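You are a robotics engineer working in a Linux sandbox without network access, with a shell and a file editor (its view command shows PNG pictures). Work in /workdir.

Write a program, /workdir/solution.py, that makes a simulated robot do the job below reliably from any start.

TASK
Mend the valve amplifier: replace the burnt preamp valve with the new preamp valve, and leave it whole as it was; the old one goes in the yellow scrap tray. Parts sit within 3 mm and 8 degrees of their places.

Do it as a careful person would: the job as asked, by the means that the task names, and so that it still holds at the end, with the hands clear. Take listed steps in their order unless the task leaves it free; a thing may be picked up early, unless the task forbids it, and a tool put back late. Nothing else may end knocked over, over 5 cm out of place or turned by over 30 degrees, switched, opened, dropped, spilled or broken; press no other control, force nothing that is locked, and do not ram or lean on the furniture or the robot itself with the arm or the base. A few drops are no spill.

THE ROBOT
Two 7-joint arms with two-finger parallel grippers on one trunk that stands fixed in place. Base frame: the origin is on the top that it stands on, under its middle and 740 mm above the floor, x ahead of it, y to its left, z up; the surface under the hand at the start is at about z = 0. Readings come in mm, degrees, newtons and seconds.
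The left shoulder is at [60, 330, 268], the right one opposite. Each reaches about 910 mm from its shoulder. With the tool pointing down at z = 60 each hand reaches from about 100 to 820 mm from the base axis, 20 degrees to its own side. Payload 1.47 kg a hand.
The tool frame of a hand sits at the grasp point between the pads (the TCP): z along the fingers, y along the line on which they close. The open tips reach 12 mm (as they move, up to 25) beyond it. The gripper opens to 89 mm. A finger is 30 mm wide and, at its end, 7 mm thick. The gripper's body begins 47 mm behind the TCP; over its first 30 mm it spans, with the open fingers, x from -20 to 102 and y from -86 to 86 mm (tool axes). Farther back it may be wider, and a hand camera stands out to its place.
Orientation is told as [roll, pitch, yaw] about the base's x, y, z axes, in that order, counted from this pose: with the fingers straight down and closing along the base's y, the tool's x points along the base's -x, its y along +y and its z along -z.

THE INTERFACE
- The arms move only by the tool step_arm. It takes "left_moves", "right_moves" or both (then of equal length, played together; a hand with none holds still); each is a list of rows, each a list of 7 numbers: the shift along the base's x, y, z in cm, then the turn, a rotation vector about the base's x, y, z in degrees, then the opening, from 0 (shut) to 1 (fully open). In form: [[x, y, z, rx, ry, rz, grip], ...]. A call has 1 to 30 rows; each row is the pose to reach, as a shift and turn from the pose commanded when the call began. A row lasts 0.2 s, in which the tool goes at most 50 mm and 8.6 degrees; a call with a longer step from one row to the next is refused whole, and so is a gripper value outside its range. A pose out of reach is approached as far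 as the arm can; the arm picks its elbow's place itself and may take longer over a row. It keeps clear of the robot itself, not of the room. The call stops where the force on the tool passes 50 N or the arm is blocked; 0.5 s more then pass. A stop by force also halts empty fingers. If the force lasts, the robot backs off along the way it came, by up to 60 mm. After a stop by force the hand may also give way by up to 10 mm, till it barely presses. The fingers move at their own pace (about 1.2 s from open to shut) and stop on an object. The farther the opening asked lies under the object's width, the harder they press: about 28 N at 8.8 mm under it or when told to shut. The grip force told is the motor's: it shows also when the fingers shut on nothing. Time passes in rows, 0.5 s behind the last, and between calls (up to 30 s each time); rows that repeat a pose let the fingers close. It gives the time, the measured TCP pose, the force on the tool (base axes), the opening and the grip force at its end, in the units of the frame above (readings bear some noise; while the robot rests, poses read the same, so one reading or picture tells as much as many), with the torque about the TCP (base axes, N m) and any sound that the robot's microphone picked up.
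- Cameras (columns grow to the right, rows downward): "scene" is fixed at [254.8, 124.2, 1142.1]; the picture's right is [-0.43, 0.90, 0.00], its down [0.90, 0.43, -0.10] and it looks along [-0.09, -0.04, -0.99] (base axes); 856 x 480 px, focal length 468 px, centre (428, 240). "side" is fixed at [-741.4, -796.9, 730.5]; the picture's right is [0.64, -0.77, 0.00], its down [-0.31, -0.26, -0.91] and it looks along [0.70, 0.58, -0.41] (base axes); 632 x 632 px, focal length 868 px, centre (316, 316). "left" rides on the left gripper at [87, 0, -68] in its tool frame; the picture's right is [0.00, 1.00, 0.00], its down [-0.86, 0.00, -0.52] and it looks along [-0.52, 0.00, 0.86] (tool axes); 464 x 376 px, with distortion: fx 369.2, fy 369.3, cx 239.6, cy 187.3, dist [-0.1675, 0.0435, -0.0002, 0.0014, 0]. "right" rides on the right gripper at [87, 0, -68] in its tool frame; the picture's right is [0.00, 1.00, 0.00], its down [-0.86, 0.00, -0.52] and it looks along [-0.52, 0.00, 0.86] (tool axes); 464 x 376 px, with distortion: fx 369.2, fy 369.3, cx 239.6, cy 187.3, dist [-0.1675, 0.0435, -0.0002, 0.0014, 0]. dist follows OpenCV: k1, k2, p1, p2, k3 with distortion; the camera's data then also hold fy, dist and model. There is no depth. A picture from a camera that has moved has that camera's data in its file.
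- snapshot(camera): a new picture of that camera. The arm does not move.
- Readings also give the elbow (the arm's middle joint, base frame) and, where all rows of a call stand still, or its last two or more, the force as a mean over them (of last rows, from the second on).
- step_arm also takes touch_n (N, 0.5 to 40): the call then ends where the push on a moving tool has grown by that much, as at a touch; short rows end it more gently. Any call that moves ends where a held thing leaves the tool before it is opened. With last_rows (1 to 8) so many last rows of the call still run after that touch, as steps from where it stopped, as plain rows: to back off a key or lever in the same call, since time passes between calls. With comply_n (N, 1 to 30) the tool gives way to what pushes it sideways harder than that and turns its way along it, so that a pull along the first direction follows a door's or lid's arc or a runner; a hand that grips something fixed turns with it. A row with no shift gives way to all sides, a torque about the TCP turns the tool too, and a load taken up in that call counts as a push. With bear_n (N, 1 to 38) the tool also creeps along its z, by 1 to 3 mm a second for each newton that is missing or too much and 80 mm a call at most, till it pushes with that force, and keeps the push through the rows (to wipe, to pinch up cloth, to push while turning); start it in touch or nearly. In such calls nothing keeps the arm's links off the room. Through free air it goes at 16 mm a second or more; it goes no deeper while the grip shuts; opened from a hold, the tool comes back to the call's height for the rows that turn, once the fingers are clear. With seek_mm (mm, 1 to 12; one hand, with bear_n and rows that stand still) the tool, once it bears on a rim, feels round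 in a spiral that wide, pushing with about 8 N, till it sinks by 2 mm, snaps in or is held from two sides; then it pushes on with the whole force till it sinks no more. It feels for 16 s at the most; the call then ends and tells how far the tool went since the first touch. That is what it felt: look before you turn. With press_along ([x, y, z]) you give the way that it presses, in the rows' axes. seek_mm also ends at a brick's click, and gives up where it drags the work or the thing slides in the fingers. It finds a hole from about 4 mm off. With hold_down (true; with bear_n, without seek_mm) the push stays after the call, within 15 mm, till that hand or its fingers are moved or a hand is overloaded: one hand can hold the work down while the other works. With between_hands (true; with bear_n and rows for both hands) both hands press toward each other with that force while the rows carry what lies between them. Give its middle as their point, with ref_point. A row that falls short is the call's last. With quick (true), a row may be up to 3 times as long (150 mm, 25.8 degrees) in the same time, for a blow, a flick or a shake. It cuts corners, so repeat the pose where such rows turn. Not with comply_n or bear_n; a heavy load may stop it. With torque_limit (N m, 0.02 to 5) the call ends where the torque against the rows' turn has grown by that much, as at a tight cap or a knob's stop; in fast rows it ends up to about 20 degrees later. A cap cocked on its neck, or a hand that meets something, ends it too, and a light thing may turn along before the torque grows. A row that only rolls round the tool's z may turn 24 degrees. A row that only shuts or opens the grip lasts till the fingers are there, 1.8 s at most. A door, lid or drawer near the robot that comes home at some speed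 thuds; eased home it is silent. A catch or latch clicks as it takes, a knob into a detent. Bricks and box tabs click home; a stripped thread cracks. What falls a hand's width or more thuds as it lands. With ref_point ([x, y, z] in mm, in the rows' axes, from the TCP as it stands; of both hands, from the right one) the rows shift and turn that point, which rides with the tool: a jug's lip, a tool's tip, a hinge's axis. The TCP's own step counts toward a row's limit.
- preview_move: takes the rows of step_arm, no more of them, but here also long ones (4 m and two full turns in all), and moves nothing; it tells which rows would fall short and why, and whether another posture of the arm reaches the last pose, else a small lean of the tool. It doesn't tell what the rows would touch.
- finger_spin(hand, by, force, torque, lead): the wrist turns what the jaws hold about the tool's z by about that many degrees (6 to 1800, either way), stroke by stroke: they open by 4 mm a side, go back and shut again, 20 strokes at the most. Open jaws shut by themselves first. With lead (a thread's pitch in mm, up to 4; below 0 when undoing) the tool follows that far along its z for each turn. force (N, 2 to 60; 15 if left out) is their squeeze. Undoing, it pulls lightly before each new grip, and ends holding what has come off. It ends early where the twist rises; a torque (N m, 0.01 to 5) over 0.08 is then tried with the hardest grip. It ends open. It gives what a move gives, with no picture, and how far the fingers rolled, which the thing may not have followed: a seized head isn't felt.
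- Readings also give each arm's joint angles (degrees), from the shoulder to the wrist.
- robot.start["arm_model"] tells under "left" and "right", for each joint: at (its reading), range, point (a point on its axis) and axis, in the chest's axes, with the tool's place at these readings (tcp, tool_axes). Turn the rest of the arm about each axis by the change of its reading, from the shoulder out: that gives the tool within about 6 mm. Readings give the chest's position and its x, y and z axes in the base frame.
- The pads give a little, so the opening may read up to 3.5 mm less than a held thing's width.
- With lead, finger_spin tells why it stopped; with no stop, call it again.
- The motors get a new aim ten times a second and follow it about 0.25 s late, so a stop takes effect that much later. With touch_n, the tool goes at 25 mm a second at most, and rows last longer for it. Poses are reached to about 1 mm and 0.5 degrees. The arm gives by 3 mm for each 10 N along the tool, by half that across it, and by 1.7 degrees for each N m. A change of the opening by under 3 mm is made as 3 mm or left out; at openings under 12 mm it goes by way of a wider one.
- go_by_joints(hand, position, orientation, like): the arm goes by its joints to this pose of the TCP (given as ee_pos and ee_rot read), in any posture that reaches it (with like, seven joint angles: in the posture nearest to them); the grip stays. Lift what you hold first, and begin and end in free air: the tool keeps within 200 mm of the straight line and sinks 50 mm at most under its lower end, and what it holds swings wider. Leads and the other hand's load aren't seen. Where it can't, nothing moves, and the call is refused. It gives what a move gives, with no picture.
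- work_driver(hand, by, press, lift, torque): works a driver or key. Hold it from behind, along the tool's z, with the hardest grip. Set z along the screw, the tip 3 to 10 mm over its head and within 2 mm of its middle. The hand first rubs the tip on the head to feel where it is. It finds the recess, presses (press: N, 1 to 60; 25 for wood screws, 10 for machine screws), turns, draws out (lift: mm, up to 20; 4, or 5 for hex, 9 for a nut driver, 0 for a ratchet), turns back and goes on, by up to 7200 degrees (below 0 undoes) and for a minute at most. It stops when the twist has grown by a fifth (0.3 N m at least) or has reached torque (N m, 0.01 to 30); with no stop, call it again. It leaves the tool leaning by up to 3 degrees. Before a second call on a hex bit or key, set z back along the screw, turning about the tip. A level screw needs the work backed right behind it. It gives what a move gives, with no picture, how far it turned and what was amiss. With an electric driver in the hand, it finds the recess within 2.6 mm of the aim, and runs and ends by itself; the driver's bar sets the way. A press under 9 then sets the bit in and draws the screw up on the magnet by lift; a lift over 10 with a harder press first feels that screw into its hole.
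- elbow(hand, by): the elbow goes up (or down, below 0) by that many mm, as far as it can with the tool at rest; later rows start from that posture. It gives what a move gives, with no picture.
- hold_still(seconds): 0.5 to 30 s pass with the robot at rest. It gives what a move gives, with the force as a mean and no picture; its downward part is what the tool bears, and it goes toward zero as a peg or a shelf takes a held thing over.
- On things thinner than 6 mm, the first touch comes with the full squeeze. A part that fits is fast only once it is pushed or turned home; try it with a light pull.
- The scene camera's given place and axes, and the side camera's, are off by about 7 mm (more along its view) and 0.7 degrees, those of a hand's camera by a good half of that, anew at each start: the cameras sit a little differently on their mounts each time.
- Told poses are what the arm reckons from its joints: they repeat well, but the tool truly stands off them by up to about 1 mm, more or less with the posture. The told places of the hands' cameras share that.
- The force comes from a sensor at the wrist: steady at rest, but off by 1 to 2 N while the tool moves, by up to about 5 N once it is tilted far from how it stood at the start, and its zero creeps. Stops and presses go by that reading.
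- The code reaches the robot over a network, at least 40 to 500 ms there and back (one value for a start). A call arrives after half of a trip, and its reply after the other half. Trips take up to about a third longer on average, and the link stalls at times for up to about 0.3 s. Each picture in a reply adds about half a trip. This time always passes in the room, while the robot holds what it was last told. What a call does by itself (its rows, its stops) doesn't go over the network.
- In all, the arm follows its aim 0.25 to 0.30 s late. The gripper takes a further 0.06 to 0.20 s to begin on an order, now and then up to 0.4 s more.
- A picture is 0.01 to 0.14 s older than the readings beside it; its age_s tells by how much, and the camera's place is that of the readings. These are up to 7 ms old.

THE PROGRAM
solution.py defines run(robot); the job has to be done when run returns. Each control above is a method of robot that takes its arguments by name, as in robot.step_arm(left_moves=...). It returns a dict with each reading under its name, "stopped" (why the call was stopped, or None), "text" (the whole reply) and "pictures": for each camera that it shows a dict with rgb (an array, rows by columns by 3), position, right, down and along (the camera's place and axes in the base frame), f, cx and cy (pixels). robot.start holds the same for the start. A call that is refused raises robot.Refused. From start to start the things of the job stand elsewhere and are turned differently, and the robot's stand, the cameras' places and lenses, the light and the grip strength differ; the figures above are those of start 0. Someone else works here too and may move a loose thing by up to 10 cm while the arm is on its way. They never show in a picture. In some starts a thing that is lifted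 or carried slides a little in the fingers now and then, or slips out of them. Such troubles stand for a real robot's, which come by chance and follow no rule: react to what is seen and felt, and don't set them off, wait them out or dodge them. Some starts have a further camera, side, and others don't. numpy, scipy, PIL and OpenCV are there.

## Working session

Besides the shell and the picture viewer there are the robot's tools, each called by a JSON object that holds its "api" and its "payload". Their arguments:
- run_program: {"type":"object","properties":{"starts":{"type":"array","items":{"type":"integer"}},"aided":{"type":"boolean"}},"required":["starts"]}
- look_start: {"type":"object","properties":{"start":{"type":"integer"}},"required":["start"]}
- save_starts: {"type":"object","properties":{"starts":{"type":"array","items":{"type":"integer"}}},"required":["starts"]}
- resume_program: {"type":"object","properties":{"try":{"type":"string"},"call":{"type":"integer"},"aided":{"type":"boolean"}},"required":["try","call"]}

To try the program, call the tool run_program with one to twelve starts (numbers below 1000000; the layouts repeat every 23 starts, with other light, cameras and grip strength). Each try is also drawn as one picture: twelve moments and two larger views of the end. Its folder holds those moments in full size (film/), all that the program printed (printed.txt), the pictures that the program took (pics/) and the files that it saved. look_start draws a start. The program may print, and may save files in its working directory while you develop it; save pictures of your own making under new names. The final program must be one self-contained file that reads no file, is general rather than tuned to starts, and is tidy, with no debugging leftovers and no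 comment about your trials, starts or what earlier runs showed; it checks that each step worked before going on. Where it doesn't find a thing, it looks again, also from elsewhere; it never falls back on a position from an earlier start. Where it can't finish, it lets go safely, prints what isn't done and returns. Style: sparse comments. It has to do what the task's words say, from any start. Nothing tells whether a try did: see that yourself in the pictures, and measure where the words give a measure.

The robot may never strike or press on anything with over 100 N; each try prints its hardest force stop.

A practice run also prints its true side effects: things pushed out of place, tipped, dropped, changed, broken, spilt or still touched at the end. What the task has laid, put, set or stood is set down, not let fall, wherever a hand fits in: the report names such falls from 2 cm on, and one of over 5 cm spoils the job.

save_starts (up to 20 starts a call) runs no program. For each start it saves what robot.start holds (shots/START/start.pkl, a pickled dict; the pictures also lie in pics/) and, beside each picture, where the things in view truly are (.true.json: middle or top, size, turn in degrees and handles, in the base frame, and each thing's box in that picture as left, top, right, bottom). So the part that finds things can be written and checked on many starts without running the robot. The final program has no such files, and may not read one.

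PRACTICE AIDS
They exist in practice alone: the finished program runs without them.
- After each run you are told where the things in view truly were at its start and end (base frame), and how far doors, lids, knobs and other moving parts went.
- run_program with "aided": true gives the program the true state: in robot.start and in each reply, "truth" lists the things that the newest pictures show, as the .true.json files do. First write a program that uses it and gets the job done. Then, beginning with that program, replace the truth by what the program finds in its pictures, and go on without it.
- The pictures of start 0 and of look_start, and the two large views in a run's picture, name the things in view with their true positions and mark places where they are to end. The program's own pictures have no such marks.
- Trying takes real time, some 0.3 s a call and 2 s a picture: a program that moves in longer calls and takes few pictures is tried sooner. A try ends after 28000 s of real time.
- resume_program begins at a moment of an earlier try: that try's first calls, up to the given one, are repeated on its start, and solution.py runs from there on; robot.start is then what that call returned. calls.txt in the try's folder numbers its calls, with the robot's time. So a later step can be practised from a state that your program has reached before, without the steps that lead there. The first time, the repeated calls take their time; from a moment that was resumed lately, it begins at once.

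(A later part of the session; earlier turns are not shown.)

```bash
cd /workdir/dev; cat p1_core.py p2_view.py p3_room.py
```

```text
import copy
from itertools import product
from operator import itemgetter

import cv2
import numpy as np
from scipy import ndimage
from scipy.spatial.transform import Rotation

UP = np.array([0., 0., 1.])
DOWN = np.diag([-1., 1., -1.])
OPEN = 88.9
DECK = 60.
HOVER = 42.
TALL = 800.
NEAR, WIDE, FAR = (7, 4, 2, 2), (12, 7, 4, 2, 2), (20, 12, 7, 4, 2, 2)
LIGHTER, REDDER, WARMER = np.array([[.3, .5, .2], [.7, -.7, 0], [.7, .1, -.6]])


class Trouble(Exception):
    pass


def check(good, trouble):
    if not good:
        raise Trouble(trouble)


def unit(v):
    return v / np.linalg.norm(v, axis=-1, keepdims=True)


def spin(rotvec):
    return cv2.Rodrigues(np.radians(np.asarray(rotvec, float)))[0]


def rotvec(M):
    return Rotation.from_matrix(M).as_rotvec(degrees=True)


def wrap(deg):
    return (deg + 180) % 360 - 180


def bearing(v):
    return np.degrees(np.arctan2(v[1], v[0]))


def tool(yaw, pitch=0., roll=0.):
    return spin([0, 0, yaw]) @ spin([0, pitch, 0]) @ spin([roll, 0, 0]) @ DOWN


def swing_twist(T):
    axis = np.cross(-UP, T[:, 2])
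    swing = axis / max(np.linalg.norm(axis), 1e-9) * np.degrees(np.arccos(np.clip(-T[2, 2], -1, 1)))
    return swing, bearing((spin(-swing) @ T @ DOWN)[:, 0])


class Pose:
    """A place and axes; called with points of its own frame, it gives them in the outer one."""

    def __init__(self, p=(0, 0, 0), R=np.eye(3)):
        self.p, self.R = np.array(p, float), R

    def __call__(self, points):
        return self.p + np.asarray(points, float) @ self.R.T

    def __matmul__(self, other):
        return Pose(self(other.p), self.R @ other.R)

    def inverse(self):
        return Pose(-self.p @ self.R, self.R.T)

    def moved(self, x, y, z=0., yaw=0.):
        return self @ Pose([x, y, z], spin([0, 0, yaw]))

    def gap(self, other):
        return np.linalg.norm(self.p - other.p)


class Arm:
    def __init__(self, robot, side):
        self.robot, self.side = robot, side
        start = robot.start
        model, chest = start['arm_model'][side], np.array(start['chest position'])
        self.at, self.limits = np.array(model['at']), np.array(model['range'])
        self.points, self.axes = np.array(model['point']) + chest, unit(np.array(model['axis']))
        self.tcp = np.array(model['tcp']) + chest
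        self.tool_axes = Rotation.from_matrix(np.array(model['tool_axes']).T).as_matrix()
        self.shoulder = self.points[0]
        self.grip, self.snaps = OPEN, 0
        self.read(start)
        self.p, self.T = self.pos, self.rot

    def read(self, reply):
        get = lambda key: np.array(reply[f'{self.side}_{key}'], float)
        self.pos, self.force, self.moment = get('ee_pos'), get('contact_force'), get('moment')
        self.rot = tool(*get('ee_rot')[::-1])
        self.width, self.joints = float(get('grip_width')), get('joint angles')
        self.text, self.stopped = reply['text'], reply.get('stopped')
        self.snaps += 'snap' in self.text

    def forward(self, q):
        M, t, points, axes = np.eye(3), np.zeros(3), [], []
        for point, axis, angle in zip(self.points, self.axes, q - self.at):
            points.append(M @ point + t)
            axes.append(M @ axis)
            Q = spin(axis * angle)
            t, M = t + M @ (point - Q @ point), M @ Q
        return M @ self.tcp + t, M @ self.tool_axes, np.array(points), np.array(axes)

    def wrist_angle(self, p, T):
        return wrap(swing_twist(T)[1] - 180 - bearing(p - self.shoulder))

    def may_reach(self, p, T, wrist_range):
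        """A quick test of a pose against the length of the arm and the turn of its wrist."""
        x, y, z = (p - self.shoulder) @ T
        return np.hypot(z - 247, np.hypot(x, y) - 76) < 645 and abs(self.wrist_angle(p, T)) < wrist_range

    def forearm(self, p, T):
        """Points under and beside the wrist and the forearm, with the elbow up."""
        wrist = flange = p - 247 * T[:, 2]
        for _ in range(3):
            span, back = np.linalg.norm(self.shoulder - wrist), unit(self.shoulder - wrist)
            along = np.clip((span ** 2 + 351 ** 2 - 298 ** 2) / (2 * span), -351, 351)
            rise = along * back + np.sqrt(351 ** 2 - along ** 2) * unit(UP - back[2] * back)
            wrist = flange + 76 * unit(rise - rise @ T[:, 2] * T[:, 2] + 1e-6)
        skin = np.array([[0, 0, -70], *product((-55, 55), (-55, 55), [-40])])
        return (np.r_[[flange], line(wrist, wrist + .7 * rise, 8)][:, None] + skin).reshape(-1, 3)

    def posture(self, p, T):
        """Elbow-up joint angles for a pose, or None."""
        sign = self.axes[0, 2]
        q = np.array([sign * bearing(p - self.shoulder), -20, 0, 130, 0, 90, -sign * self.wrist_angle(p, T)])
        for i in range(45):
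            x, M, points, axes = self.forward(q)
            error = np.r_[(p - x) / 300, cv2.Rodrigues(T @ M.T)[0].ravel()]
            J = np.r_[np.cross(axes, x - points).T / 300, axes.T]
            inverse = J.T @ np.linalg.inv(J @ J.T + 1e-4 * np.eye(6))
            relax = -np.radians(q) * [0, 0, .5, 0, .15, 0, 0] * (i < 35)
            dq = inverse @ error + (np.eye(7) - inverse @ J) @ relax
            dq *= min(1, .3 / max(abs(dq).max(), 1e-9))
            q = np.clip(q + np.degrees(dq), self.limits[:, 0] + 3, self.limits[:, 1] - 3)
        return q if np.linalg.norm(error) < 2e-3 else None

    def twist_to(self, p, T):
        """The turn to a pose that keeps the wrist inside its range, or brings it back there."""
        now = self.joints[6] + wrap(self.wrist_angle(self.p, self.T) - self.joints[6])
        return self.wrist_angle(p, T) - now + wrap(bearing(p - self.shoulder) - bearing(self.p - self.shoulder))

    def path(self, p0, T0, p, T, step, turn, twist=None):
        (s0, w0), (s1, w1) = swing_twist(T0), swing_twist(T)
        twist = wrap(w1 - w0) if twist is None else twist
        n = int(max(np.linalg.norm(p - p0) / step, np.hypot(twist, np.linalg.norm(s1 - s0)) / turn)) + 1
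        return [(p0 + (p - p0) * k, spin(s0 + (s1 - s0) * k) @ tool(w0 + twist * k)) for k in np.arange(1, n + 1) / n]

    def rows(self, poses):
        rows, last = [], np.zeros(3)
        for p, T in poses:
            turn = rotvec(T @ self.T.T)
            same = turn + np.array([[0], [-360], [360]]) * unit(turn + 1e-9)
            last = same[np.linalg.norm(same - last, axis=1).argmin()]
            rows.append([*map(float, np.r_[(p - self.p) / 10, last.clip(-399, 399)]), self.grip / OPEN])
        return rows

    def play(self, poses, **options):
        reply = self.robot.step_arm(**{f'{self.side}_moves': self.rows(poses)}, **options)
        self.read(reply)
        done = not self.stopped and 'out of reach' not in self.text
        p, T = poses[-1]
        self.p = p if np.linalg.norm(self.pos - p) < .8 else self.pos
        self.T = T if np.linalg.norm(rotvec(T @ self.rot.T)) < 1 else self.rot
        return done

    def follow(self, poses, **options):
        return all(self.play(poses[i:i + 22], **options) for i in range(0, len(poses), 22))

    def move(self, p=None, T=None, grip=None, step=25, rest=0, **options):
        self.grip = self.grip if grip is None else float(grip)
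        poses = self.path(self.p, self.T, self.p if p is None else p, self.T if T is None else T, step, 7.5)
        return self.follow(poses + poses[-1:] * rest, **options)

    def reaches(self, poses):
        poses = poses[::-1 - len(poses) // 30][::-1]
        try:
            return 'every row is in reach' in self.robot.preview_move(**{f'{self.side}_moves': self.rows(poses)})['text']
        except self.robot.Refused:
            return False

    def raise_elbow(self):
        if abs(self.joints[2]) > 35:
            try:
                self.read(self.robot.elbow(hand=self.side, by=120))
            except self.robot.Refused:
                pass

    def by_joints(self, p, T, q):
        angles = Rotation.from_matrix(T @ DOWN).as_euler('xyz', degrees=True)
        try:
            reply = self.robot.go_by_joints(hand=self.side, position=[*map(float, p)],
                                            orientation=[*map(float, angles)], like=[*map(float, q)])
        except self.robot.Refused:
            return False
        self.read(reply)
        done = not self.stopped and np.linalg.norm(self.pos - p) < 5
        self.p, self.T = (np.array(p, float), T) if done else (self.pos, self.rot)
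        return done


def line(a, b, n=10):
    return np.linspace(np.array(a, float), np.array(b, float), n)


def thin_out(poses, step):
    """Keeps as few poses as make rows of a step's length without cutting corners."""
    points, kept = np.array([p for p, _ in poses]), [0]
    for i in range(2, len(poses)):
        run = points[kept[-1]:i + 1] - points[kept[-1]]
        length, turn = np.linalg.norm(run[-1]), np.linalg.norm(rotvec(poses[i][1] @ poses[kept[-1]][1].T))
        if length > step or turn > 8 or np.linalg.norm(np.cross(run, run[-1]), axis=1).max() > 3 * length:
            kept.append(i - 1)
    return [poses[i] for i in kept[1:]]


def frame(axis):
    """Axes, as columns, whose z is the given direction and whose y is level."""
    level = unit(np.cross(UP, axis) + [1e-9, 2e-9, 0])
    return np.c_[np.cross(level, axis), level, axis]


def circle(centre, axis, radius, n=28):
    angle = np.arange(n) * 2 * np.pi / n
    return centre + radius * np.c_[np.cos(angle), np.sin(angle)] @ frame(axis)[:, :2].T


def rectangle(half, heights, n=9):
    """The four sides, anticlockwise from the one toward +x, each at its own height."""
    corners = np.array([[1, -1], [1, 1], [-1, 1], [-1, -1], [1, -1]]) * half
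    return [line([*corners[i], z], [*corners[i + 1], z], n + 2)[1:-1] for i, z in enumerate(np.broadcast_to(heights, 4))]


def block_outline(pose, half, low, top, view, n=9):
    """What bounds a block seen from above: a side's lower edge if it faces the eye, else its upper edge."""
    eye = pose.inverse()(view.eye)[:2]
    return [pose(side) for side in rectangle(half, np.where(np.r_[eye, -eye] > np.r_[half, half], low, top), n)]


def sample(image, uv):
    flat = np.float32(uv).reshape(-1, 1, 2)
    parts = [cv2.remap(image, flat[i:i + 32000], None, cv2.INTER_LINEAR, borderMode=cv2.BORDER_CONSTANT)
             for i in range(0, len(flat), 32000)]
    return np.concatenate(parts).reshape(uv.shape[:-1] + image.shape[2:])


def tip_reach(opening):
    return np.interp(opening, [0, 20, 42, 65, OPEN], [25.3, 25.6, 24.2, 20, 12])


def hand_boxes(opening):
    """The hand as boxes (low corner, high corner) in tool axes; the first six are the fingers."""
    y, z = opening / 2, tip_reach(opening)
    finger = [([-16, y, z - 42], [16, y + 7.5, z]), ([-9, y, z - 45], [9, y + 13, z - 12]),
              ([-21, y + 3, z - 58], [21, y + 22, z - 36])]
    links = [([-19, y + 3, z - 66], [19, y + 34, z - 52]), ([-19, 10, -68], [19, y + 46, z - 64])]
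    mirror = lambda boxes: [([a[0], -b[1], a[2]], [b[0], -a[1], b[2]]) for a, b in boxes]
    body = [([-25, -55, -110], [25, 55, -47]), ([-38, -45, -300], [45, 45, -75]), ([-58, -18, -125], [0, 18, -85]),
            ([40, -20, -115], [75, 20, -85]), ([75, -16, -105], [113, 16, -68])]
    return np.array(finger + mirror(finger) + links + mirror(links) + body, float)


def box_points(low, high, step):
    axes = [np.linspace(a, b, int((b - a) / step) + 2) for a, b in zip(low, high)]
    points = np.stack(np.meshgrid(*axes), -1).reshape(-1, 3)
    return points[((points == low) | (points == high)).any(1)]


def camera_axes(picture):
    return np.array([picture[key] for key in ('right', 'down', 'along')], float).T


def light_and_hue(rgb):
    logs = np.log(np.float32(rgb) + 10)
    return logs @ np.float32(LIGHTER), logs[..., ::2] - logs[..., 1:2]


class View:
    """A hand-camera picture, taken at the tool pose p, T; mount is the camera's place and axes on the tool."""

    def __init__(self, picture, p, T, mount, opening, grey=0.):
        self.K = np.array([[picture['f'], 0, picture['cx']], [0, picture.get('fy', picture['f']), picture['cy']], [0, 0, 1]])
        self.dist = np.array(picture.get('dist', np.zeros(5)), float)
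        self.p, self.T, self.opening = p, T, opening
        self.eye, self.axes = p + T @ mount[0], T @ mount[1]
        self.rgb = cv2.GaussianBlur(np.float32(picture['rgb']), (0, 0), .7)
        self.light, self.hue = light_and_hue(self.rgb)
        self.hue -= grey
        self.clear = np.ones_like(self.light)
        for low, high in hand_boxes(opening)[:6]:
            corners = self.pixel(self.p + box_points(low, high, 15) @ self.T.T)
            cv2.fillConvexPoly(self.clear, cv2.convexHull(np.int32(corners.round())), 0)
        self.clear = cv2.erode(self.clear, np.ones((5, 5)), borderValue=0)

    def pixel(self, points):
        x, y, z = np.moveaxis((points - self.eye) @ self.axes, -1, 0)
        x, y = x / np.maximum(z, 1), y / np.maximum(z, 1)
        k1, k2, p1, p2, k3 = self.dist
        r = np.minimum(x * x + y * y, 1.2)
        scale = 1 + r * (k1 + r * (k2 + r * k3)) + 2 * (p1 * y + p2 * x)
        return np.stack([x * scale + p2 * r, y * scale + p1 * r], -1) * self.K.diagonal()[:2] + self.K[:2, 2]

    def on_plane(self, uv, z):
        flat = cv2.undistortPoints(np.float64(uv).reshape(-1, 1, 2), self.K, self.dist)[:, 0]
        rays = np.c_[flat, np.ones(len(flat))] @ self.axes.T
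        return self.eye + rays * (z - self.eye[2]) / np.minimum(rays[:, 2:], -.05)

    def mask(self, colour):
        red, blue = self.hue[..., 0], self.hue[..., 1]
        return {'red': (red > .13) & (blue > -.15), 'wood': (red > .05) & (blue < -.18) & (blue > -.5),
                'yellow': (red > .05) & (blue < -.48), 'green': red < -.25,
                'grey': (abs(red) < .09) & (abs(blue) < .14)}[colour]

    def edges(self, uv, colour, reach):
        """The strongest edge across each point of a curve; colour, if known, is what grows toward its left."""
        normals = unit(np.gradient(uv, axis=0))[:, ::-1] * [1, -1]
        steps = np.arange(-reach - 1, reach + 1.1, .5)
        across = uv[:, None] + steps[:, None] * normals[:, None]
        profile = np.sqrt(sample(self.rgb, across))
        change = profile[:, 2:] - profile[:, :-2]
        strength = np.sqrt((change ** 2).mean(-1)) if colour is None else change @ colour
        best = strength[:, 1:-1].argmax(1) + 1
        before, peak, after = (strength[np.arange(len(uv)), best + i] for i in (-1, 0, 1))
        shift = steps[best + 1] + np.clip((after - before) / 4 / np.maximum(2 * peak - before - after, 1e-6), -.3, .3)
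        seen = sample(self.clear, across[:, 2:-2]).min(1) > .5
        weight = np.clip(peak / .3 - .25, 0, 1) * (peak >= np.maximum(before, after))
        return normals, uv + shift[:, None] * normals, weight * seen, seen


def fit(views, outline, guess, spread, reaches=NEAR):
    """Pulls a model's outline onto the edges in the pictures; also tells the share of it that met an edge."""
    guess = x = np.array(guess, float)
    trace = lambda x: [(view, view.pixel(points), colour) for view in views for points, colour in outline(x, view)]
    for reach in reaches:
        found = [view.edges(uv, colour, reach) for view, uv, colour in trace(x)]
        normals, targets, weights, seen = map(np.concatenate, zip(*found))
        gaps = lambda x: ((np.concatenate([uv for _, uv, _ in trace(x)]) - targets) * normals).sum(1)
        gap, step = gaps(x), np.zeros(len(x))
        J = np.array([gaps(x + nudge) - gap for nudge in np.diag(spread) / 100]).T * 100
        for _ in range(6):
            JW = J.T * weights / (1 + (4 * (gap + J @ step) / reach) ** 2)
            step = -np.linalg.solve(JW @ J + np.eye(len(x)), JW @ gap + (x - guess) / spread)
        x = x + step * spread
    return x, (weights * (abs(gaps(x)) < 1)).sum() / max(seen.sum(), len(seen) / 2)


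def measure_mount(pictures, told):
    """Where the camera really sits on the hand, from the outline of the open fingers."""
    mean = dict(pictures[0], rgb=np.mean([np.sqrt(np.float32(picture['rgb'])) for picture in pictures], 0) ** 2)
    view = View(mean, np.zeros(3), np.eye(3), told, OPEN)
    view.clear[1:-1, 1:-1] = 1
    edges = [line([15.4, 6.9, -5], [15.4, 6.9, 8]), line([15.4, 5.3, 10.8], [15.4, 3, 10.8], 6),
             line([11, 0, 11.85], [-11, 0, 11.85]), line([-14.9, 0, 7], [-14.9, 0, -3], 6)]
    mount = lambda x: (told[0] + x[:3], spin(x[3:]) @ told[1])

    def outline(x, view):
        eye, axes = mount(x)
        return [(told[0] + ((edge + [0, OPEN / 2, 0]) * [1, side, 1] - eye) @ axes @ told[1].T, -side * LIGHTER)
                for side in (1, -1) for edge in edges]

    for shift in [(0, 0, 0), *product((7, -7), repeat=3), *product((13, -13), repeat=3)]:
        x, share = fit([view], outline, [*shift, 0, 0, 0], [8, 8, 8, .4, .4, .4], (30, 22, 15, 10, 6, 3, 2, 2))
        if share > .8:
            return mount(x)
    raise Trouble('the fingers are not to be seen')


class Room:
    """Height maps of the things on the table."""
    CELL, CORNER, EDGE, SHELVES = 3., np.array([-210., -570.]), -72, (4, 12, DECK)

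    def __init__(self):
        self.xy = self.CORNER + self.CELL * np.moveaxis(np.mgrid[:300, :480], 0, -1)
        self.things, self.top = {}, np.zeros(self.xy.shape[:2])
        self.bare = self.top > 0

    def block(self, pose, half, height):
        return height * (abs((self.xy - pose.p[:2]) @ pose.R[:2, :2]) < np.add(half, 1.5)).all(-1)

    def disc(self, centre, radius, height):
        return height * (np.linalg.norm(self.xy - centre[:2], axis=-1) < radius + 1.5)

    def put(self, name, *shapes):
        self.things[name] = np.max([0 * self.top, *shapes], 0)
        self.top = np.max(list(self.things.values()), 0)

    def cells(self, points):
        index = np.rint((points[..., :2] - self.CORNER) / self.CELL).astype(int)
        return tuple(np.moveaxis(np.clip(index, 0, np.subtract(self.top.shape, 1)), -1, 0))

    def stamp(self, part):
        points, heights = part.pose(part.points(2)), 0 * self.top
        np.maximum.at(heights, self.cells(points), points[:, 2])
        self.put(part.name, heights)

    def at(self, points):
        return self.top[self.cells(points)]

    def without(self, part):
        rest = copy.copy(self)
        rest.things = dict(self.things)
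        rest.put(part.name)
        return rest

    def widened(self, cells):
        wide = copy.copy(self)
        wide.top = ndimage.maximum_filter(self.top, 2 * cells + 1)
        return wide

    def depth(self, points):
        return (self.at(points) - points[..., 2]).max(-1)

    def in_sight(self, eye, points):
        steps = np.arange(12, 230, 12)[:, None]
        return self.depth(points[..., None, :] + unit(eye - points)[..., None, :] * steps) < 0

    def spread(self, view, image, z):
        """A picture laid out on the level z, and where it shows that level."""
        uv = view.pixel(np.dstack([self.xy, np.full(self.top.shape, z)]))
        seen = sample(view.clear, uv)
        return sample(np.float32(image), uv) * seen, seen

    def match(self, views, colour, z, half, within=True):
        """The rectangle that holds the most of a colour, with the least of it round about."""
        shown, seen = np.sum([self.spread(view, view.mask(colour), z) for view in views], 0)
        shown = shown / np.maximum(seen, 1) * within
        n = int(np.hypot(*half) / self.CELL) + 8
        offsets = self.CELL * np.moveaxis(np.mgrid[-n:n + 1, -n:n + 1], 0, -1)
        best = -1, None
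        for yaw in range(-90, 90, 4):
            beyond = (abs(offsets @ spin([0, 0, yaw])[:2, :2]) - half).max(-1)
            inner = np.clip(.5 - beyond / self.CELL, 0, 1)
            outer = (beyond < 15) - inner
            score = cv2.filter2D(shown, -1, inner / inner.sum() - .3 * outer / outer.sum())
            if score.max() > best[0]:
                best = score.max(), Pose().moved(*self.xy.reshape(-1, 2)[score.argmax()], 0, yaw)
        return best

    def scan(self, views):
        """Marks the bare table, and as a steep slope whatever bounds it at the back."""
        level, x = np.median(views[0].light[views[0].mask('grey')]), self.xy[..., 0]
        for view in views:
            calm = np.hypot(*np.gradient(cv2.GaussianBlur(view.light, (0, 0), 1))) < .035
            self.bare |= self.spread(view, view.mask('grey') & calm & (abs(view.light - level) < .45), 0)[0] > .9
        self.bare = ndimage.binary_closing(self.bare)
        self.put('leaflet')
        unknown = ~self.bare & (self.widened(10).top == 0) & (x > 260) & (np.cumsum(self.bare & (x > 0), 0) > 15)
        depth = np.cumsum(np.cumsum(ndimage.uniform_filter(unknown * 1., 15) > .6, 0) > 0, 0) * self.CELL
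        depth = ndimage.grey_closing(ndimage.grey_opening(depth, (1, 15)), (1, 41))
        self.put('leaflet', np.minimum(2.3 * ndimage.maximum_filter(depth, 15), 285))
```

```bash
cd /workdir/dev; cat p3_sparts.py p4_job.py
```

```text
class Part:
    """A thing of the job; its pose is that of the middle of its foot, with z toward its head."""
    FLOOR = 65
    # How far it may be off (mm along, degrees about x, y, z): where it rests, once gripped, after a carry, at home.
    RESTING, GRIPPED, CARRIED, SEATED = [3, 3, 0, 0, 0, 0], [2, .3, 0, 0, 0, 0], [1.5, .3, 3, 1, 4, 0], [.4, .4, 4, 0, 0, 0]

    def __init__(self, name, width, boxes):
        self.name, self.width, self.span, self.boxes = name, width, width, np.array(boxes, float)
        self.length = self.boxes[..., 2].max()
        self.pose, self.lost, self.marked = Pose(), False, False

    def points(self, step, margin=0):
        return np.concatenate([box_points(low - margin, high + margin, step) for low, high in self.boxes])

    def middle(self):
        return self.pose([0, 0, self.length / 2])

    def upright(self):
        return self.pose.R[2, 2] > .985

    def refit(self, views, spread, pivot=None, reaches=NEAR):
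        """The pose that fits the views, free by spread in the pivot's axes, and the share of the outline that shows."""
        pivot = pivot or Pose(self.pose([0, 0, self.length]))
        pose = lambda x: pivot @ Pose(x[:3], spin(x[3:])) @ pivot.inverse() @ self.pose
        x, share = fit(views, lambda x, view: self.outline(pose(x), view), np.zeros(6), np.add(spread, .01), reaches)
        log('refit', self.name, len(views), x, share)
        return pose(x), share


class Amplifier(Part):
    """Its frame lies on the table under the middle socket, x toward the back, y toward the preamp socket."""
    HALF, BACK, SOCKET = (70.5, 139.5), 29.5, 56

    def __init__(self):
        super().__init__('amplifier', 141, [([-41, -139.5, 0], [100, 139.5, DECK])])

    def outline(self, pose, view):
        chassis = block_outline(pose.moved(self.BACK, 0), self.HALF, [0, 0, DECK, 0], DECK, view, 14)
        return [(side, REDDER) for side in chassis] + [(pose(circle([71.5, -7.7, 111.4], UP, 13.9)), LIGHTER)]

    def heights(self, room):
        at = self.pose.moved
        blocks = [(self.BACK, 0, self.HALF, DECK), (-48, 19, (9, 36), 45), (71.5, 80, (23, 36), 119), (72, -88, (21, 27), 112)]
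        discs = [(71.5, -7.7, 14, 112), (0, 101, 4, 80), (0, -101, 4, 80),
                 (0, 0, 3, 136), (0, 0, 10, 131), (0, -56, 3, 128), (0, -56, 10, 123)]
        return ([room.block(at(x, y), half, z) for x, y, half, z in blocks]
                + [room.disc(at(x, y).p, radius, z) for x, y, radius, z in discs])


class Socket(Part):
    def __init__(self):
        super().__init__('socket', 23, [([-11, -11, 0], [11, 11, 8.3])])
        self.empty = False

    def outline(self, pose, view):
        mark = [(pose.moved(-19, 0)(side), LIGHTER) for side in rectangle((4.2, 1.7), .3, 5)]
        rims = [(pose(circle(UP * self.length, UP, radius)), side * LIGHTER) for radius, side in ((11.3, 1), (6.3, -1))]
        return mark + rims * self.empty


class Cage(Part):
    ROOF, GRIP, PUSH, FLOOR = 87, 116, 22, 15
    LYING = Pose([-55, 0, 33], spin([0, 90, 0]))
    RESTING, GRIPPED, CARRIED, SEATED = [3, 3, 0, 0, 0, 4], [2, .3, 0, 0, 0, 1], [1.5, .3, 3, 1, 4, 8], [.4, .4, 4, 0, 0, 2]

    def __init__(self):
        super().__init__('cage', 12, [([-33, -92, 0], [33, 92, self.ROOF]), ([-14, -111, 0], [14, 111, 4]),
                                      ([-6, -25, self.ROOF], [6, 25, 110])])

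    def outline(self, pose, view):
        if pose.R[2, 2] > .7:
            handle, top = block_outline(pose, (6, 25), self.ROOF + .5, 109.3, view), rectangle((32.8, 92), self.ROOF, 16)
        else:
            pose = (pose @ self.LYING.inverse()).moved(-11.5, 0)
            handle, top = block_outline(pose.moved(55, 0), (11, 25), 27, 39, view), rectangle((43.5, 92), 65.8, 16)
        return [(side, WARMER) for side in handle] + [(pose(side), None) for side in top]

    def grasps(self):
        """Lying on its side, it is taken by the ends of the handle to be stood up, or by a tab to be moved clear."""
        if self.upright():
            return [(90 - turn, self.width, self.pose([0, 0, self.GRIP]), self.pose.R @ tool(turn)) for turn in (90, -90)]
        flat = self.pose @ self.LYING.inverse()
        tabs = product(flat([[-53, -111, 56], [-53, 111, 56]]), (flat.R @ tool(-90), flat.R @ tool(90)))
        return [(0, 50, flat([62, 0, 37]), flat.R @ tool(0, 60))] + [(600 - 90 * T[1, 0] - p[1] / 4, 4, p, T) for p, T in tabs]


class Rod(Part):
    """A round part whose straight shank ends at the height top; base is the radius that it stands on."""

    def __init__(self, name, width, length, top, shank, base):
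        super().__init__(name, width, [([-width / 2, -width / 2, 0], [width / 2, width / 2, length])])
        self.top, self.shank, self.base = top, shank, base
        self.domed, self.looks = top < length, LOOKS[name]

    def points(self, step, margin=0):
        points = super().points(step, margin)
        points[:, :2] /= np.maximum(np.linalg.norm(points[:, :2], axis=1, keepdims=True) / (self.width / 2 + margin), 1)
        return points

    def grasps(self):
        """Cost, width, place and axes of each grip; it is cheap to hold a rod so that it can be stood up."""
        options, shank = [], self.pose(np.arange(10, self.length - 12)[:, None] * UP)
        corners = np.concatenate([box_points(low, high, 300) for low, high in hand_boxes(self.width + 14)])
        leans = 0, -12, -24, -36, -46, -60, -75, -90, 15, 30, 45, 58, 68, 90
        for lean, yaw in product(leans, range(0, 360, 15 if self.upright() else 6)):
            T = self.pose.R @ tool(yaw, lean)
            tilt = np.degrees(np.arccos(np.clip(-T[2, 2], -1, 1)))
            if tilt > 50 or abs(T[2, 1]) > .45:
                continue
            cost = np.hypot(lean, tilt) + 40 * abs(T[2, 1]) + self.marked * min(abs(yaw - 180) / 10, 6)
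            for down, back, aside in product((20, 31), (14, 17, 20, 21.5, 23, 26, 29), (0,) if lean else (0, 9, -9)):
                p = self.pose([0, 0, self.length - down]) - T @ [aside, 0, back]
                x, _, z = ((shank - p) @ T).T
                covered = ((abs(x) < 14) & (z < 21.8) & (z > -10)).sum()
                stands = (self.pose.inverse() @ Pose(p, T))(corners)[:, 2].min() > 4
                if covered >= 12:
                    flaws = 100 * (not stands) + 8 * abs(aside) + down / 3 + back / 2 + max(15 - covered, 0)
                    options.append((cost + flaws, self.width, p, T))
        for turn, lean in product((90, -90), (0, 10, -10, 20, -20, 30, -30)) if abs(self.pose.R[2, 2]) < .2 else ():
            T = tool(bearing(self.pose.R[:, 2]) + turn, lean)
            options += [(240 + abs(lean) + back, self.length, self.middle() - T[:, 2] * back, T) for back in (15, 17, 19)]
        return options


class Shield(Rod):
    GRIP, PUSH = 51, 20

    def __init__(self):
        super().__init__('shield', 26, 57, 57, 57, 13)

    def outline(self, pose, view):
        if pose.R[2, 2] < 0:
            return [(circle(pose.p, UP, 11.15), -LIGHTER)]
        return [(pose(circle(UP * self.length, UP, radius)), colour) for radius, colour in ((13.1, None), (5.5, -LIGHTER))]

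    def grasps(self):
        """On its head, it is gripped aslant to be laid down."""
        if self.pose.R[2, 2] > -.9:
            return super().grasps()
        return [(0, self.width, self.pose([0, 0, 20]) - 21.5 * T[:, 2], T) for T in (tool(yaw, -46) for yaw in range(0, 360, 15))]

    def find_mouth(self, view):
        """Turns the pose over if the view shows the shield standing on its head."""
        other = Shield()
        other.pose = self.pose @ Pose(UP * self.length, spin([180, 0, 0]))
        pose, share = other.refit([view], self.RESTING, reaches=FAR)
        if share > .65:
            self.pose = pose
        return share > .65


class Valve(Rod):
    """Once it is marked, its x axis points to the red stripe."""
    GRIP, PUSH, SKIN = 48, 16, 10.7
    GRIPPED, CARRIED, SEATED = [2, 0, 0, 0, 0, 6], [0, 0, 3, 0, 0, 6], [0, 0, 4, 0, 0, 6]

    def __init__(self, name):
        super().__init__(name, 21, 54, 39.5, 32, 6)

    def outline(self, pose, view):
        stripe = pose @ Pose([self.SKIN, 0, 16], spin([0, 90, 0]))
        return [(stripe(side), REDDER) for side in rectangle((8.5, 1.25), 0, 6)]

    def find_stripe(self, views, room):
        """Turns the pose toward the narrow red ridge on the glass, if the views show one."""
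        normals = circle(0, UP, 1, 180) @ frame(UP)
        skin = self.pose(self.SKIN * normals[:, None] + np.linspace(11, 21, 6)[:, None] * UP)
        ridges = []
        for view in views:
            uv = view.pixel(skin)
            red = sample(np.float32(view.hue[..., 0]), uv)
            ridge = np.median(red - np.maximum(np.roll(red, 8, 0), np.roll(red, -8, 0)), 1)
            facing = normals @ self.pose.R.T @ unit(view.eye - self.middle())
            seen = (sample(view.clear, uv).min(1) > .5) & room.in_sight(view.eye, skin[:, 2])
            ridges.append(ndimage.gaussian_filter1d(ridge, 1.5, mode='wrap') * seen * np.clip(5 * facing, 0, 1))
        turn = np.max(ridges, 0).argmax()
        log('stripe', np.max(ridges, 1), 2 * turn)
        self.marked = np.max(ridges) > .15
        if self.marked:
            self.pose = self.pose.moved(0, 0, 0, 2 * turn)
        return self.marked


class Worker:
    """The left arm with its camera: looking, travelling, picking up and setting down."""

    def __init__(self, robot):
        self.robot, self.room = robot, Room()
        self.arm, self.other = Arm(robot, 'left'), Arm(robot, 'right')
        picture, arm, room = robot.start['pictures']['left'], self.arm, self.room
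        self.told = arm.rot.T @ (picture['position'] - arm.pos), arm.rot.T @ camera_axes(picture)
        self.mount, self.grey, self.floor = self.told, 0., 300
        self.held = self.in_hand = None
        columns = [room.disc(foot - [back, 0, 0], 63 - back / 3, 900)
                   for foot, back in product((arm.shoulder, self.other.shoulder), (0, 45))]
        room.put('robot', *columns, room.disc(np.zeros(3), 46, 45), room.block(Pose([-9, 0, 0]), (81, 25), 100),
                 room.block(Pose([-100, 0, 0]), (90, 25), 900))

    def take(self):
        picture = self.robot.snapshot(camera='left')['pictures']['left']
        return picture, self.arm.pos, camera_axes(picture) @ self.told[1].T

    def view(self):
        return View(*self.take(), self.mount, self.arm.width, self.grey)

    def hull(self, opening, margin):
        """Points on the hand in tool axes; its body gets a wider margin than the fingers."""
        return np.concatenate([box_points(low - margin - 3 * (i > 5), high + margin + 3 * (i > 5), 9 if i < 6 else 18)
                               for i, (low, high) in enumerate(hand_boxes(opening))])

    def forearm_lift(self, p, T):
        points = self.arm.forearm(p, T)
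        heights = self.room.at(points)
        return (heights * (heights < TALL) - points[:, 2]).max()

    def fits(self, p, T, hull, room, wrist_range=160):
        return (p[0] > room.EDGE and self.arm.may_reach(p, T, wrist_range)
                and room.depth(p + hull @ T.T) < 0 and self.forearm_lift(p, T) < 0)

    def routes(self, p, T):
        """Rows to a pose that pass over the things on the table and round the robot's own columns."""
        arm, held = self.arm, self.held
        hull = self.hull(held.span if held else arm.grip, 10)
        if held:
            hull = np.r_[hull, self.in_hand(held.points(9, 10))]
        step = np.clip(np.linalg.norm(p - arm.p) / 24, .1, 8)
        poses = [(arm.p, arm.T)] + arm.path(arm.p, arm.T, p, T, step, 2.5, arm.twist_to(p, T))
        share = np.linspace(0, 1, len(poses))
        floor, sag = (held.FLOOR, 14) if held else (self.floor, 0)
        floor *= np.linalg.norm((p - arm.p)[:2]) > 50
        wide, tracks = self.room.widened(6), []
        for bow in ((0, 0), (45, 0), (90, 0), (140, 0), (0, 45), (0, 110), (0, -45), (60, 60), (60, -60), (-40, 0)):
            track = np.array([q for q, _ in poses]) + np.sin(np.pi * share)[:, None] * [*bow, 0]
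            points = np.array([q + hull @ R.T for q, (_, R) in zip(track, poses)])
            heights = self.room.at(points)
            lift = np.maximum((np.maximum(heights * (heights < TALL) + sag, floor) - points[..., 2]).max(1), 0)
            lift = np.maximum(lift, [self.forearm_lift(q, R) for q, (_, R) in zip(track, poses)])
            crowded = (heights > TALL).sum() / 3 + (wide.at(points) > TALL).sum() / 15
            tracks.append((crowded + np.hypot(*bow) / 4 + lift.max(), track, lift))
        for _, track, lift in sorted(tracks, key=itemgetter(0))[:3]:
            away = abs(np.arange(len(poses)) - np.arange(len(poses))[:, None])
            track[:, 2] = (track[:, 2] + lift - 8 * np.maximum(away - 2, 0)).max(1)
            fine = [(q, R) for q, (_, R) in zip(track, poses)]
            fine = arm.path(arm.p, arm.T, *fine[0], 8, 2.5) + fine + arm.path(*fine[-1], p, T, 8, 2.5)
            yield thin_out([(arm.p, arm.T)] + fine, 44) + [(p, T)] * 2

    def travel(self, p, T, then=None):
        """Goes to a pose if there is a way, and if the place then is in reach from there."""
        self.arm.raise_elbow()
        for rows in self.routes(np.array(p, float), T):
            if self.arm.reaches(rows + ([] if then is None else [(then, T)])):
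                check(self.arm.follow(rows), 'the arm was stopped on its way')
                return True
        return False

    def aim(self, target, yaw, distance, pitch=0.):
        T = tool(yaw, pitch)
        return target - T @ (self.mount[0] + distance * self.mount[1][:, 2]), T

    def look_round(self, target, distance, count=3):
        """Views of a point from sides as different as the room allows."""
        arm, room, hull, options = self.arm, self.room, self.hull(self.arm.grip, 10), []
        ring = circle(target, UP, 6, 4)
        ring[:, 2] = np.maximum(ring[:, 2], np.minimum(room.at(ring), target[2] + 35))
        for side in range(0, 360, 15):
            for farther, skew, slant in product((0, 45, 100), (0, 35, -35), (30, 21, 40)):
                eye, T = target + spin([0, 0, side]) @ spin([0, -slant, 0]) @ UP * (distance + farther), tool(side + skew)
                p = eye - T @ self.mount[0]
                if self.fits(p, T, hull, room, 150) and room.in_sight(eye, ring).all():
                    options.append((arm.wrist_angle(p, T) - skew, p, T))
                    break
        if not options:
            return []
        angles = np.array([option[0] for option in options])
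        span = min(np.ptp(angles), 85 * (count - 1))
        now = arm.wrist_angle(arm.p, arm.T)
        middle = np.clip(now, angles.min() + span / 2, angles.max() - span / 2)
        views, used = [], []
        for wanted in middle + np.linspace(-.5, .5, count) * span * (1 if now < middle else -1):
            for _ in range(min(8, len(options))):
                options.sort(key=lambda option: abs(option[0] - wanted) + sum(abs(option[0] - a) < 35 for a in used) * 150)
                angle, p, T = options.pop(0)
                if self.travel(p, T):
                    views.append(self.view())
                    used.append(angle)
                    break
        return views

    def places_round(self, point):
        """Where to look for a thing last known at a point: there, and then farther and farther afield."""
        places = [np.array([x, y, 25.]) for x, y in product((40, 250, 460), (-420, -210, 0, 210, 420, 630))]
        places = [place for place in places if np.linalg.norm(place - point) > 90 and self.room.at(place) < TALL]
        return [point] + sorted(places, key=lambda place: np.linalg.norm(place - point))[:7]

    def leads(self, rod):
        """Points that are worth a close look for a rod."""
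        if not rod.lost:
            yield rod.middle(), []
        for place in self.places_round(rod.middle()):
            self.room.put(rod.name)
            log('TAG', rod.name, 'far')
            views, tried = self.look_round(place, 340), []
            if not views:
                continue
            finder = Finder(rod, views, self.room, place)
            for guess, score in zip(*finder.search(190)):
                if score > -3 and len(tried) < 2 and all(np.linalg.norm(guess[:2] - other) > 40 for other in tried):
                    tried.append(guess[:2])
                    log('lead', guess, score)
                    rod.pose = finder.pose(guess)
                    self.room.stamp(rod)
                    yield rod.middle(), views

    def locate_rod(self, rod, count):
        best, rod.marked = (-3, rod.pose, None), False
        self.arm.move(grip=rod.width + 30)
        for doubts, (point, far) in enumerate(self.leads(rod)):
            log('TAG', rod.name, 'near')
            views = self.look_round(point, 210, count)
            if not views:
                continue
            guesses, scores = Finder(rod, views + far, self.room, point).search(45)
            finder = Finder(rod, views, self.room, point)
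            guesses, scores = finder.refine(guesses[:1].repeat(6, 0), 4, 1.)
            log('found', guesses[0], scores[0])
            best = max(best, (scores[0], finder.pose(guesses[0]), views), key=itemgetter(0))
            if best[0] > max(-.8 - doubts, -2.5):
                break
        _, rod.pose, views = best
        rod.lost = not views
        self.room.put(rod.name)
        check(views, f'the {rod.name} is nowhere to be seen')
        self.room.stamp(rod)
        return views

    def reach_for(self, part):
        """Brings the open hand over the best grip that the room allows, and returns its place."""
        arm, room, tried = self.arm, self.room.without(part), []
        wide, now, grasps, options = room.widened(1), arm.wrist_angle(arm.p, arm.T), part.grasps(), []
        tiers = (18, 1.5, 0), (11, 1.5, 30), (8, 0, 120)
        for span, (play, margin, surcharge) in product({grasp[1] for grasp in grasps}, tiers):
            hull = self.hull(span + play, margin)
            for cost, width, p, T in grasps:
                if width == span and self.fits(p, T, hull, room, 178):
                    wrist, tight = arm.wrist_angle(p, T), wide.depth(p + hull @ T.T) > 0
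                    cost += surcharge + abs(wrist - now) / 400 + 50 * (abs(wrist) > 165) + 60 * tight
                    options.append((cost, span, span + play, p, T))
        for _, part.span, opening, p, T in sorted(options, key=itemgetter(0)):
            if len(tried) < 30 and (opening, id(T)) not in tried:
                tried.append((opening, id(T)))
                if opening != arm.grip:
                    arm.move(grip=opening)
                if self.travel(p + HOVER * UP, T, then=p):
                    log('grasp', _, opening, p, rotvec(T @ DOWN))
                    return p
        raise Trouble(f'the {part.name} is out of reach')

    def take_hold(self, part, p, T):
        arm = self.arm
        arm.move(p + HOVER * UP, T, rest=1)
        arm.move(p, step=5, rest=1, touch_n=4)
        check(np.linalg.norm(arm.pos - p) < 4, f'the fingers met something over the {part.name}')
        arm.move(grip=0)
        check(abs(arm.width - part.span) < 3, f'the fingers missed the {part.name}')

    def carry(self, part, height):
        arm = self.arm
        self.held, self.in_hand = part, Pose(arm.pos, arm.T).inverse() @ part.pose
        self.room.put(part.name)
        check(arm.follow([(arm.p + UP * z, arm.T) for z in np.r_[2:16:2, 20:height:8, height]]),
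              f'the {part.name} did not come up')

    def follow_held(self):
        self.held.pose = Pose(self.arm.pos, self.arm.T) @ self.in_hand

    def gauge(self, view):
        """Measures again how the held part sits in the fingers."""
        part, hand = self.held, Pose(self.arm.pos, self.arm.T)
        self.follow_held()
        pivot = Pose(part.pose([0, 0, part.length]), hand.R)
        unmoved = part.refit([view], np.divide(part.CARRIED, 6), pivot, (3, 2))[1]
        pose, share = max((part.refit([view], part.CARRIED, pivot, reaches) for reaches in (NEAR, FAR)), key=itemgetter(1))
        check(share > .35, f'the {part.name} is askew in the fingers')
        slid = pose.gap(part.pose) > 3.5 or np.linalg.norm(rotvec(pose.R @ part.pose.R.T)) > 2
        if isinstance(part, Valve) or (slid and share > unmoved + .1):
            self.in_hand = hand.inverse() @ pose

    def pose_for(self, pose):
        """The tool pose that brings the held part to a pose."""
        hand = pose @ self.in_hand.inverse()
        return hand.p, hand.R

    def let_go(self):
        arm, part = self.arm, self.held
        self.follow_held()
        arm.move(grip=part.span + 14)
        self.held, part.lost = None, part.span != part.width
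        self.room.stamp(part)
        above = part.pose(part.points(99))[:, 2].max() - arm.p[2] + 36
        arm.move(arm.p + UP * max(above, HOVER), step=12, rest=1)

    def lower(self, p, force, play=8):
        """Goes down until the held part touches; tells how far that was above the expected height."""
        arm = self.arm
        arm.move(p - UP * play, step=3, touch_n=force)
        check(arm.width > self.held.span - 3, f'the {self.held.name} slipped out')
        return arm.pos[2] - p[2] if 'changed by as much' in arm.text else -np.inf

    def free_spots(self, half, near):
        """Places on the bare table for a rectangle in line with a pose, the nearest to it first."""
        room = self.room
        taken = ~room.bare | (room.top > 0)
        n = int(np.hypot(*half) / room.CELL) + 1
        offsets = room.CELL * np.moveaxis(np.mgrid[-n:n + 1, -n:n + 1], 0, -1)
        inside = np.float32((abs(offsets @ near.R[:2, :2]) <= half).all(-1))
        blocked = cv2.filter2D(np.float32(taken), -1, inside)
        elbow_room = ndimage.distance_transform_edt(room.top < 40) * room.CELL
        reach = np.linalg.norm(room.xy - self.arm.shoulder[:2], axis=-1)
        cost = np.linalg.norm(room.xy - near.p[:2], axis=-1) + 4 * np.maximum(95 - elbow_room, 0) + 5 * blocked
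        cost += 2 * np.maximum(280 - reach, 0) + 1e3 * ((reach < 215) | (reach > 700) | (room.xy[..., 0] < 100))
        for _ in range(10):
            spot = room.xy.reshape(-1, 2)[cost.argmin()]
            yield Pose(np.r_[spot, 0], near.R)
            cost[np.linalg.norm(room.xy - spot, axis=-1) < 50] = 1e6

    def ways_down(self, hull, stand):
        """Tool poses that put the held part on the origin, turned every way: one list for standing, one for lying."""
        part = self.held
        if not isinstance(part, Rod):
            return [[(part.LYING if part.span < part.width else Pose()) @ self.in_hand.inverse()]]
        x, _, z = self.in_hand.R[:, 2]
        lean, ways = np.degrees(np.arctan2(x, -z)), []
        pitches = [lean, lean - 90 * np.sign(lean)] if part.span == part.width else [0]
        for pitch in pitches if stand else sorted(pitches, key=abs):
            R = tool(0, pitch) @ self.in_hand.R
            lying = R[2, 2] < .7
            hand = Pose(UP * lying * part.width / 2 - R[:, 2] * [1, 1, 0] * part.length / 2, R) @ self.in_hand.inverse()
            hand.p[2] += lying * np.clip(.5 - hand(hull)[:, 2].min(), 0, 14)
            ways.append([Pose().moved(0, 0, 0, yaw) @ hand for yaw in range(0, 360, 15) if abs(pitch) < 72])
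        return ways

    def set_down(self, spots, stand=True):
        arm, part, wide = self.arm, self.held, self.room.widened(8)
        hull, now = self.hull(part.span + 14, 1), arm.wrist_angle(arm.p, arm.T)
        for hands, spot in product(self.ways_down(hull, stand), spots):
            options = []
            for p, T in (((spot @ hand).p, (spot @ hand).R) for hand in hands):
                wrist, steep = arm.wrist_angle(p, T), T[2, 2] > -.85
                # A steeply tilted hand has to point across the arm, or the elbow swings out.
                if self.fits(p, T, hull, self.room) and not (steep and (abs(wrist) < 80 or wide.depth(arm.forearm(p, T)) > 0)):
                    options.append((abs(abs(wrist) - 115) if steep else abs(wrist - now) + abs(wrist) / 2, steep, p, T))
            for _, steep, p, T in sorted(options, key=itemgetter(0))[:5]:
                if steep and not (self.travel(p + UP * 230, tool(swing_twist(T)[1])) and self.travel(p + UP * 200, T, then=p)):
                    continue
                if self.travel(p + UP * 26, T, then=p):
                    slid = self.lower(p, 2)
                    if -10 < slid < 26:
                        self.in_hand = Pose(-UP @ T * max(slid - 2, 0)) @ self.in_hand
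                        return self.let_go()
                    arm.move(p + UP * HOVER)
                    break
        raise Trouble(f'there is no place for the {part.name}')
```

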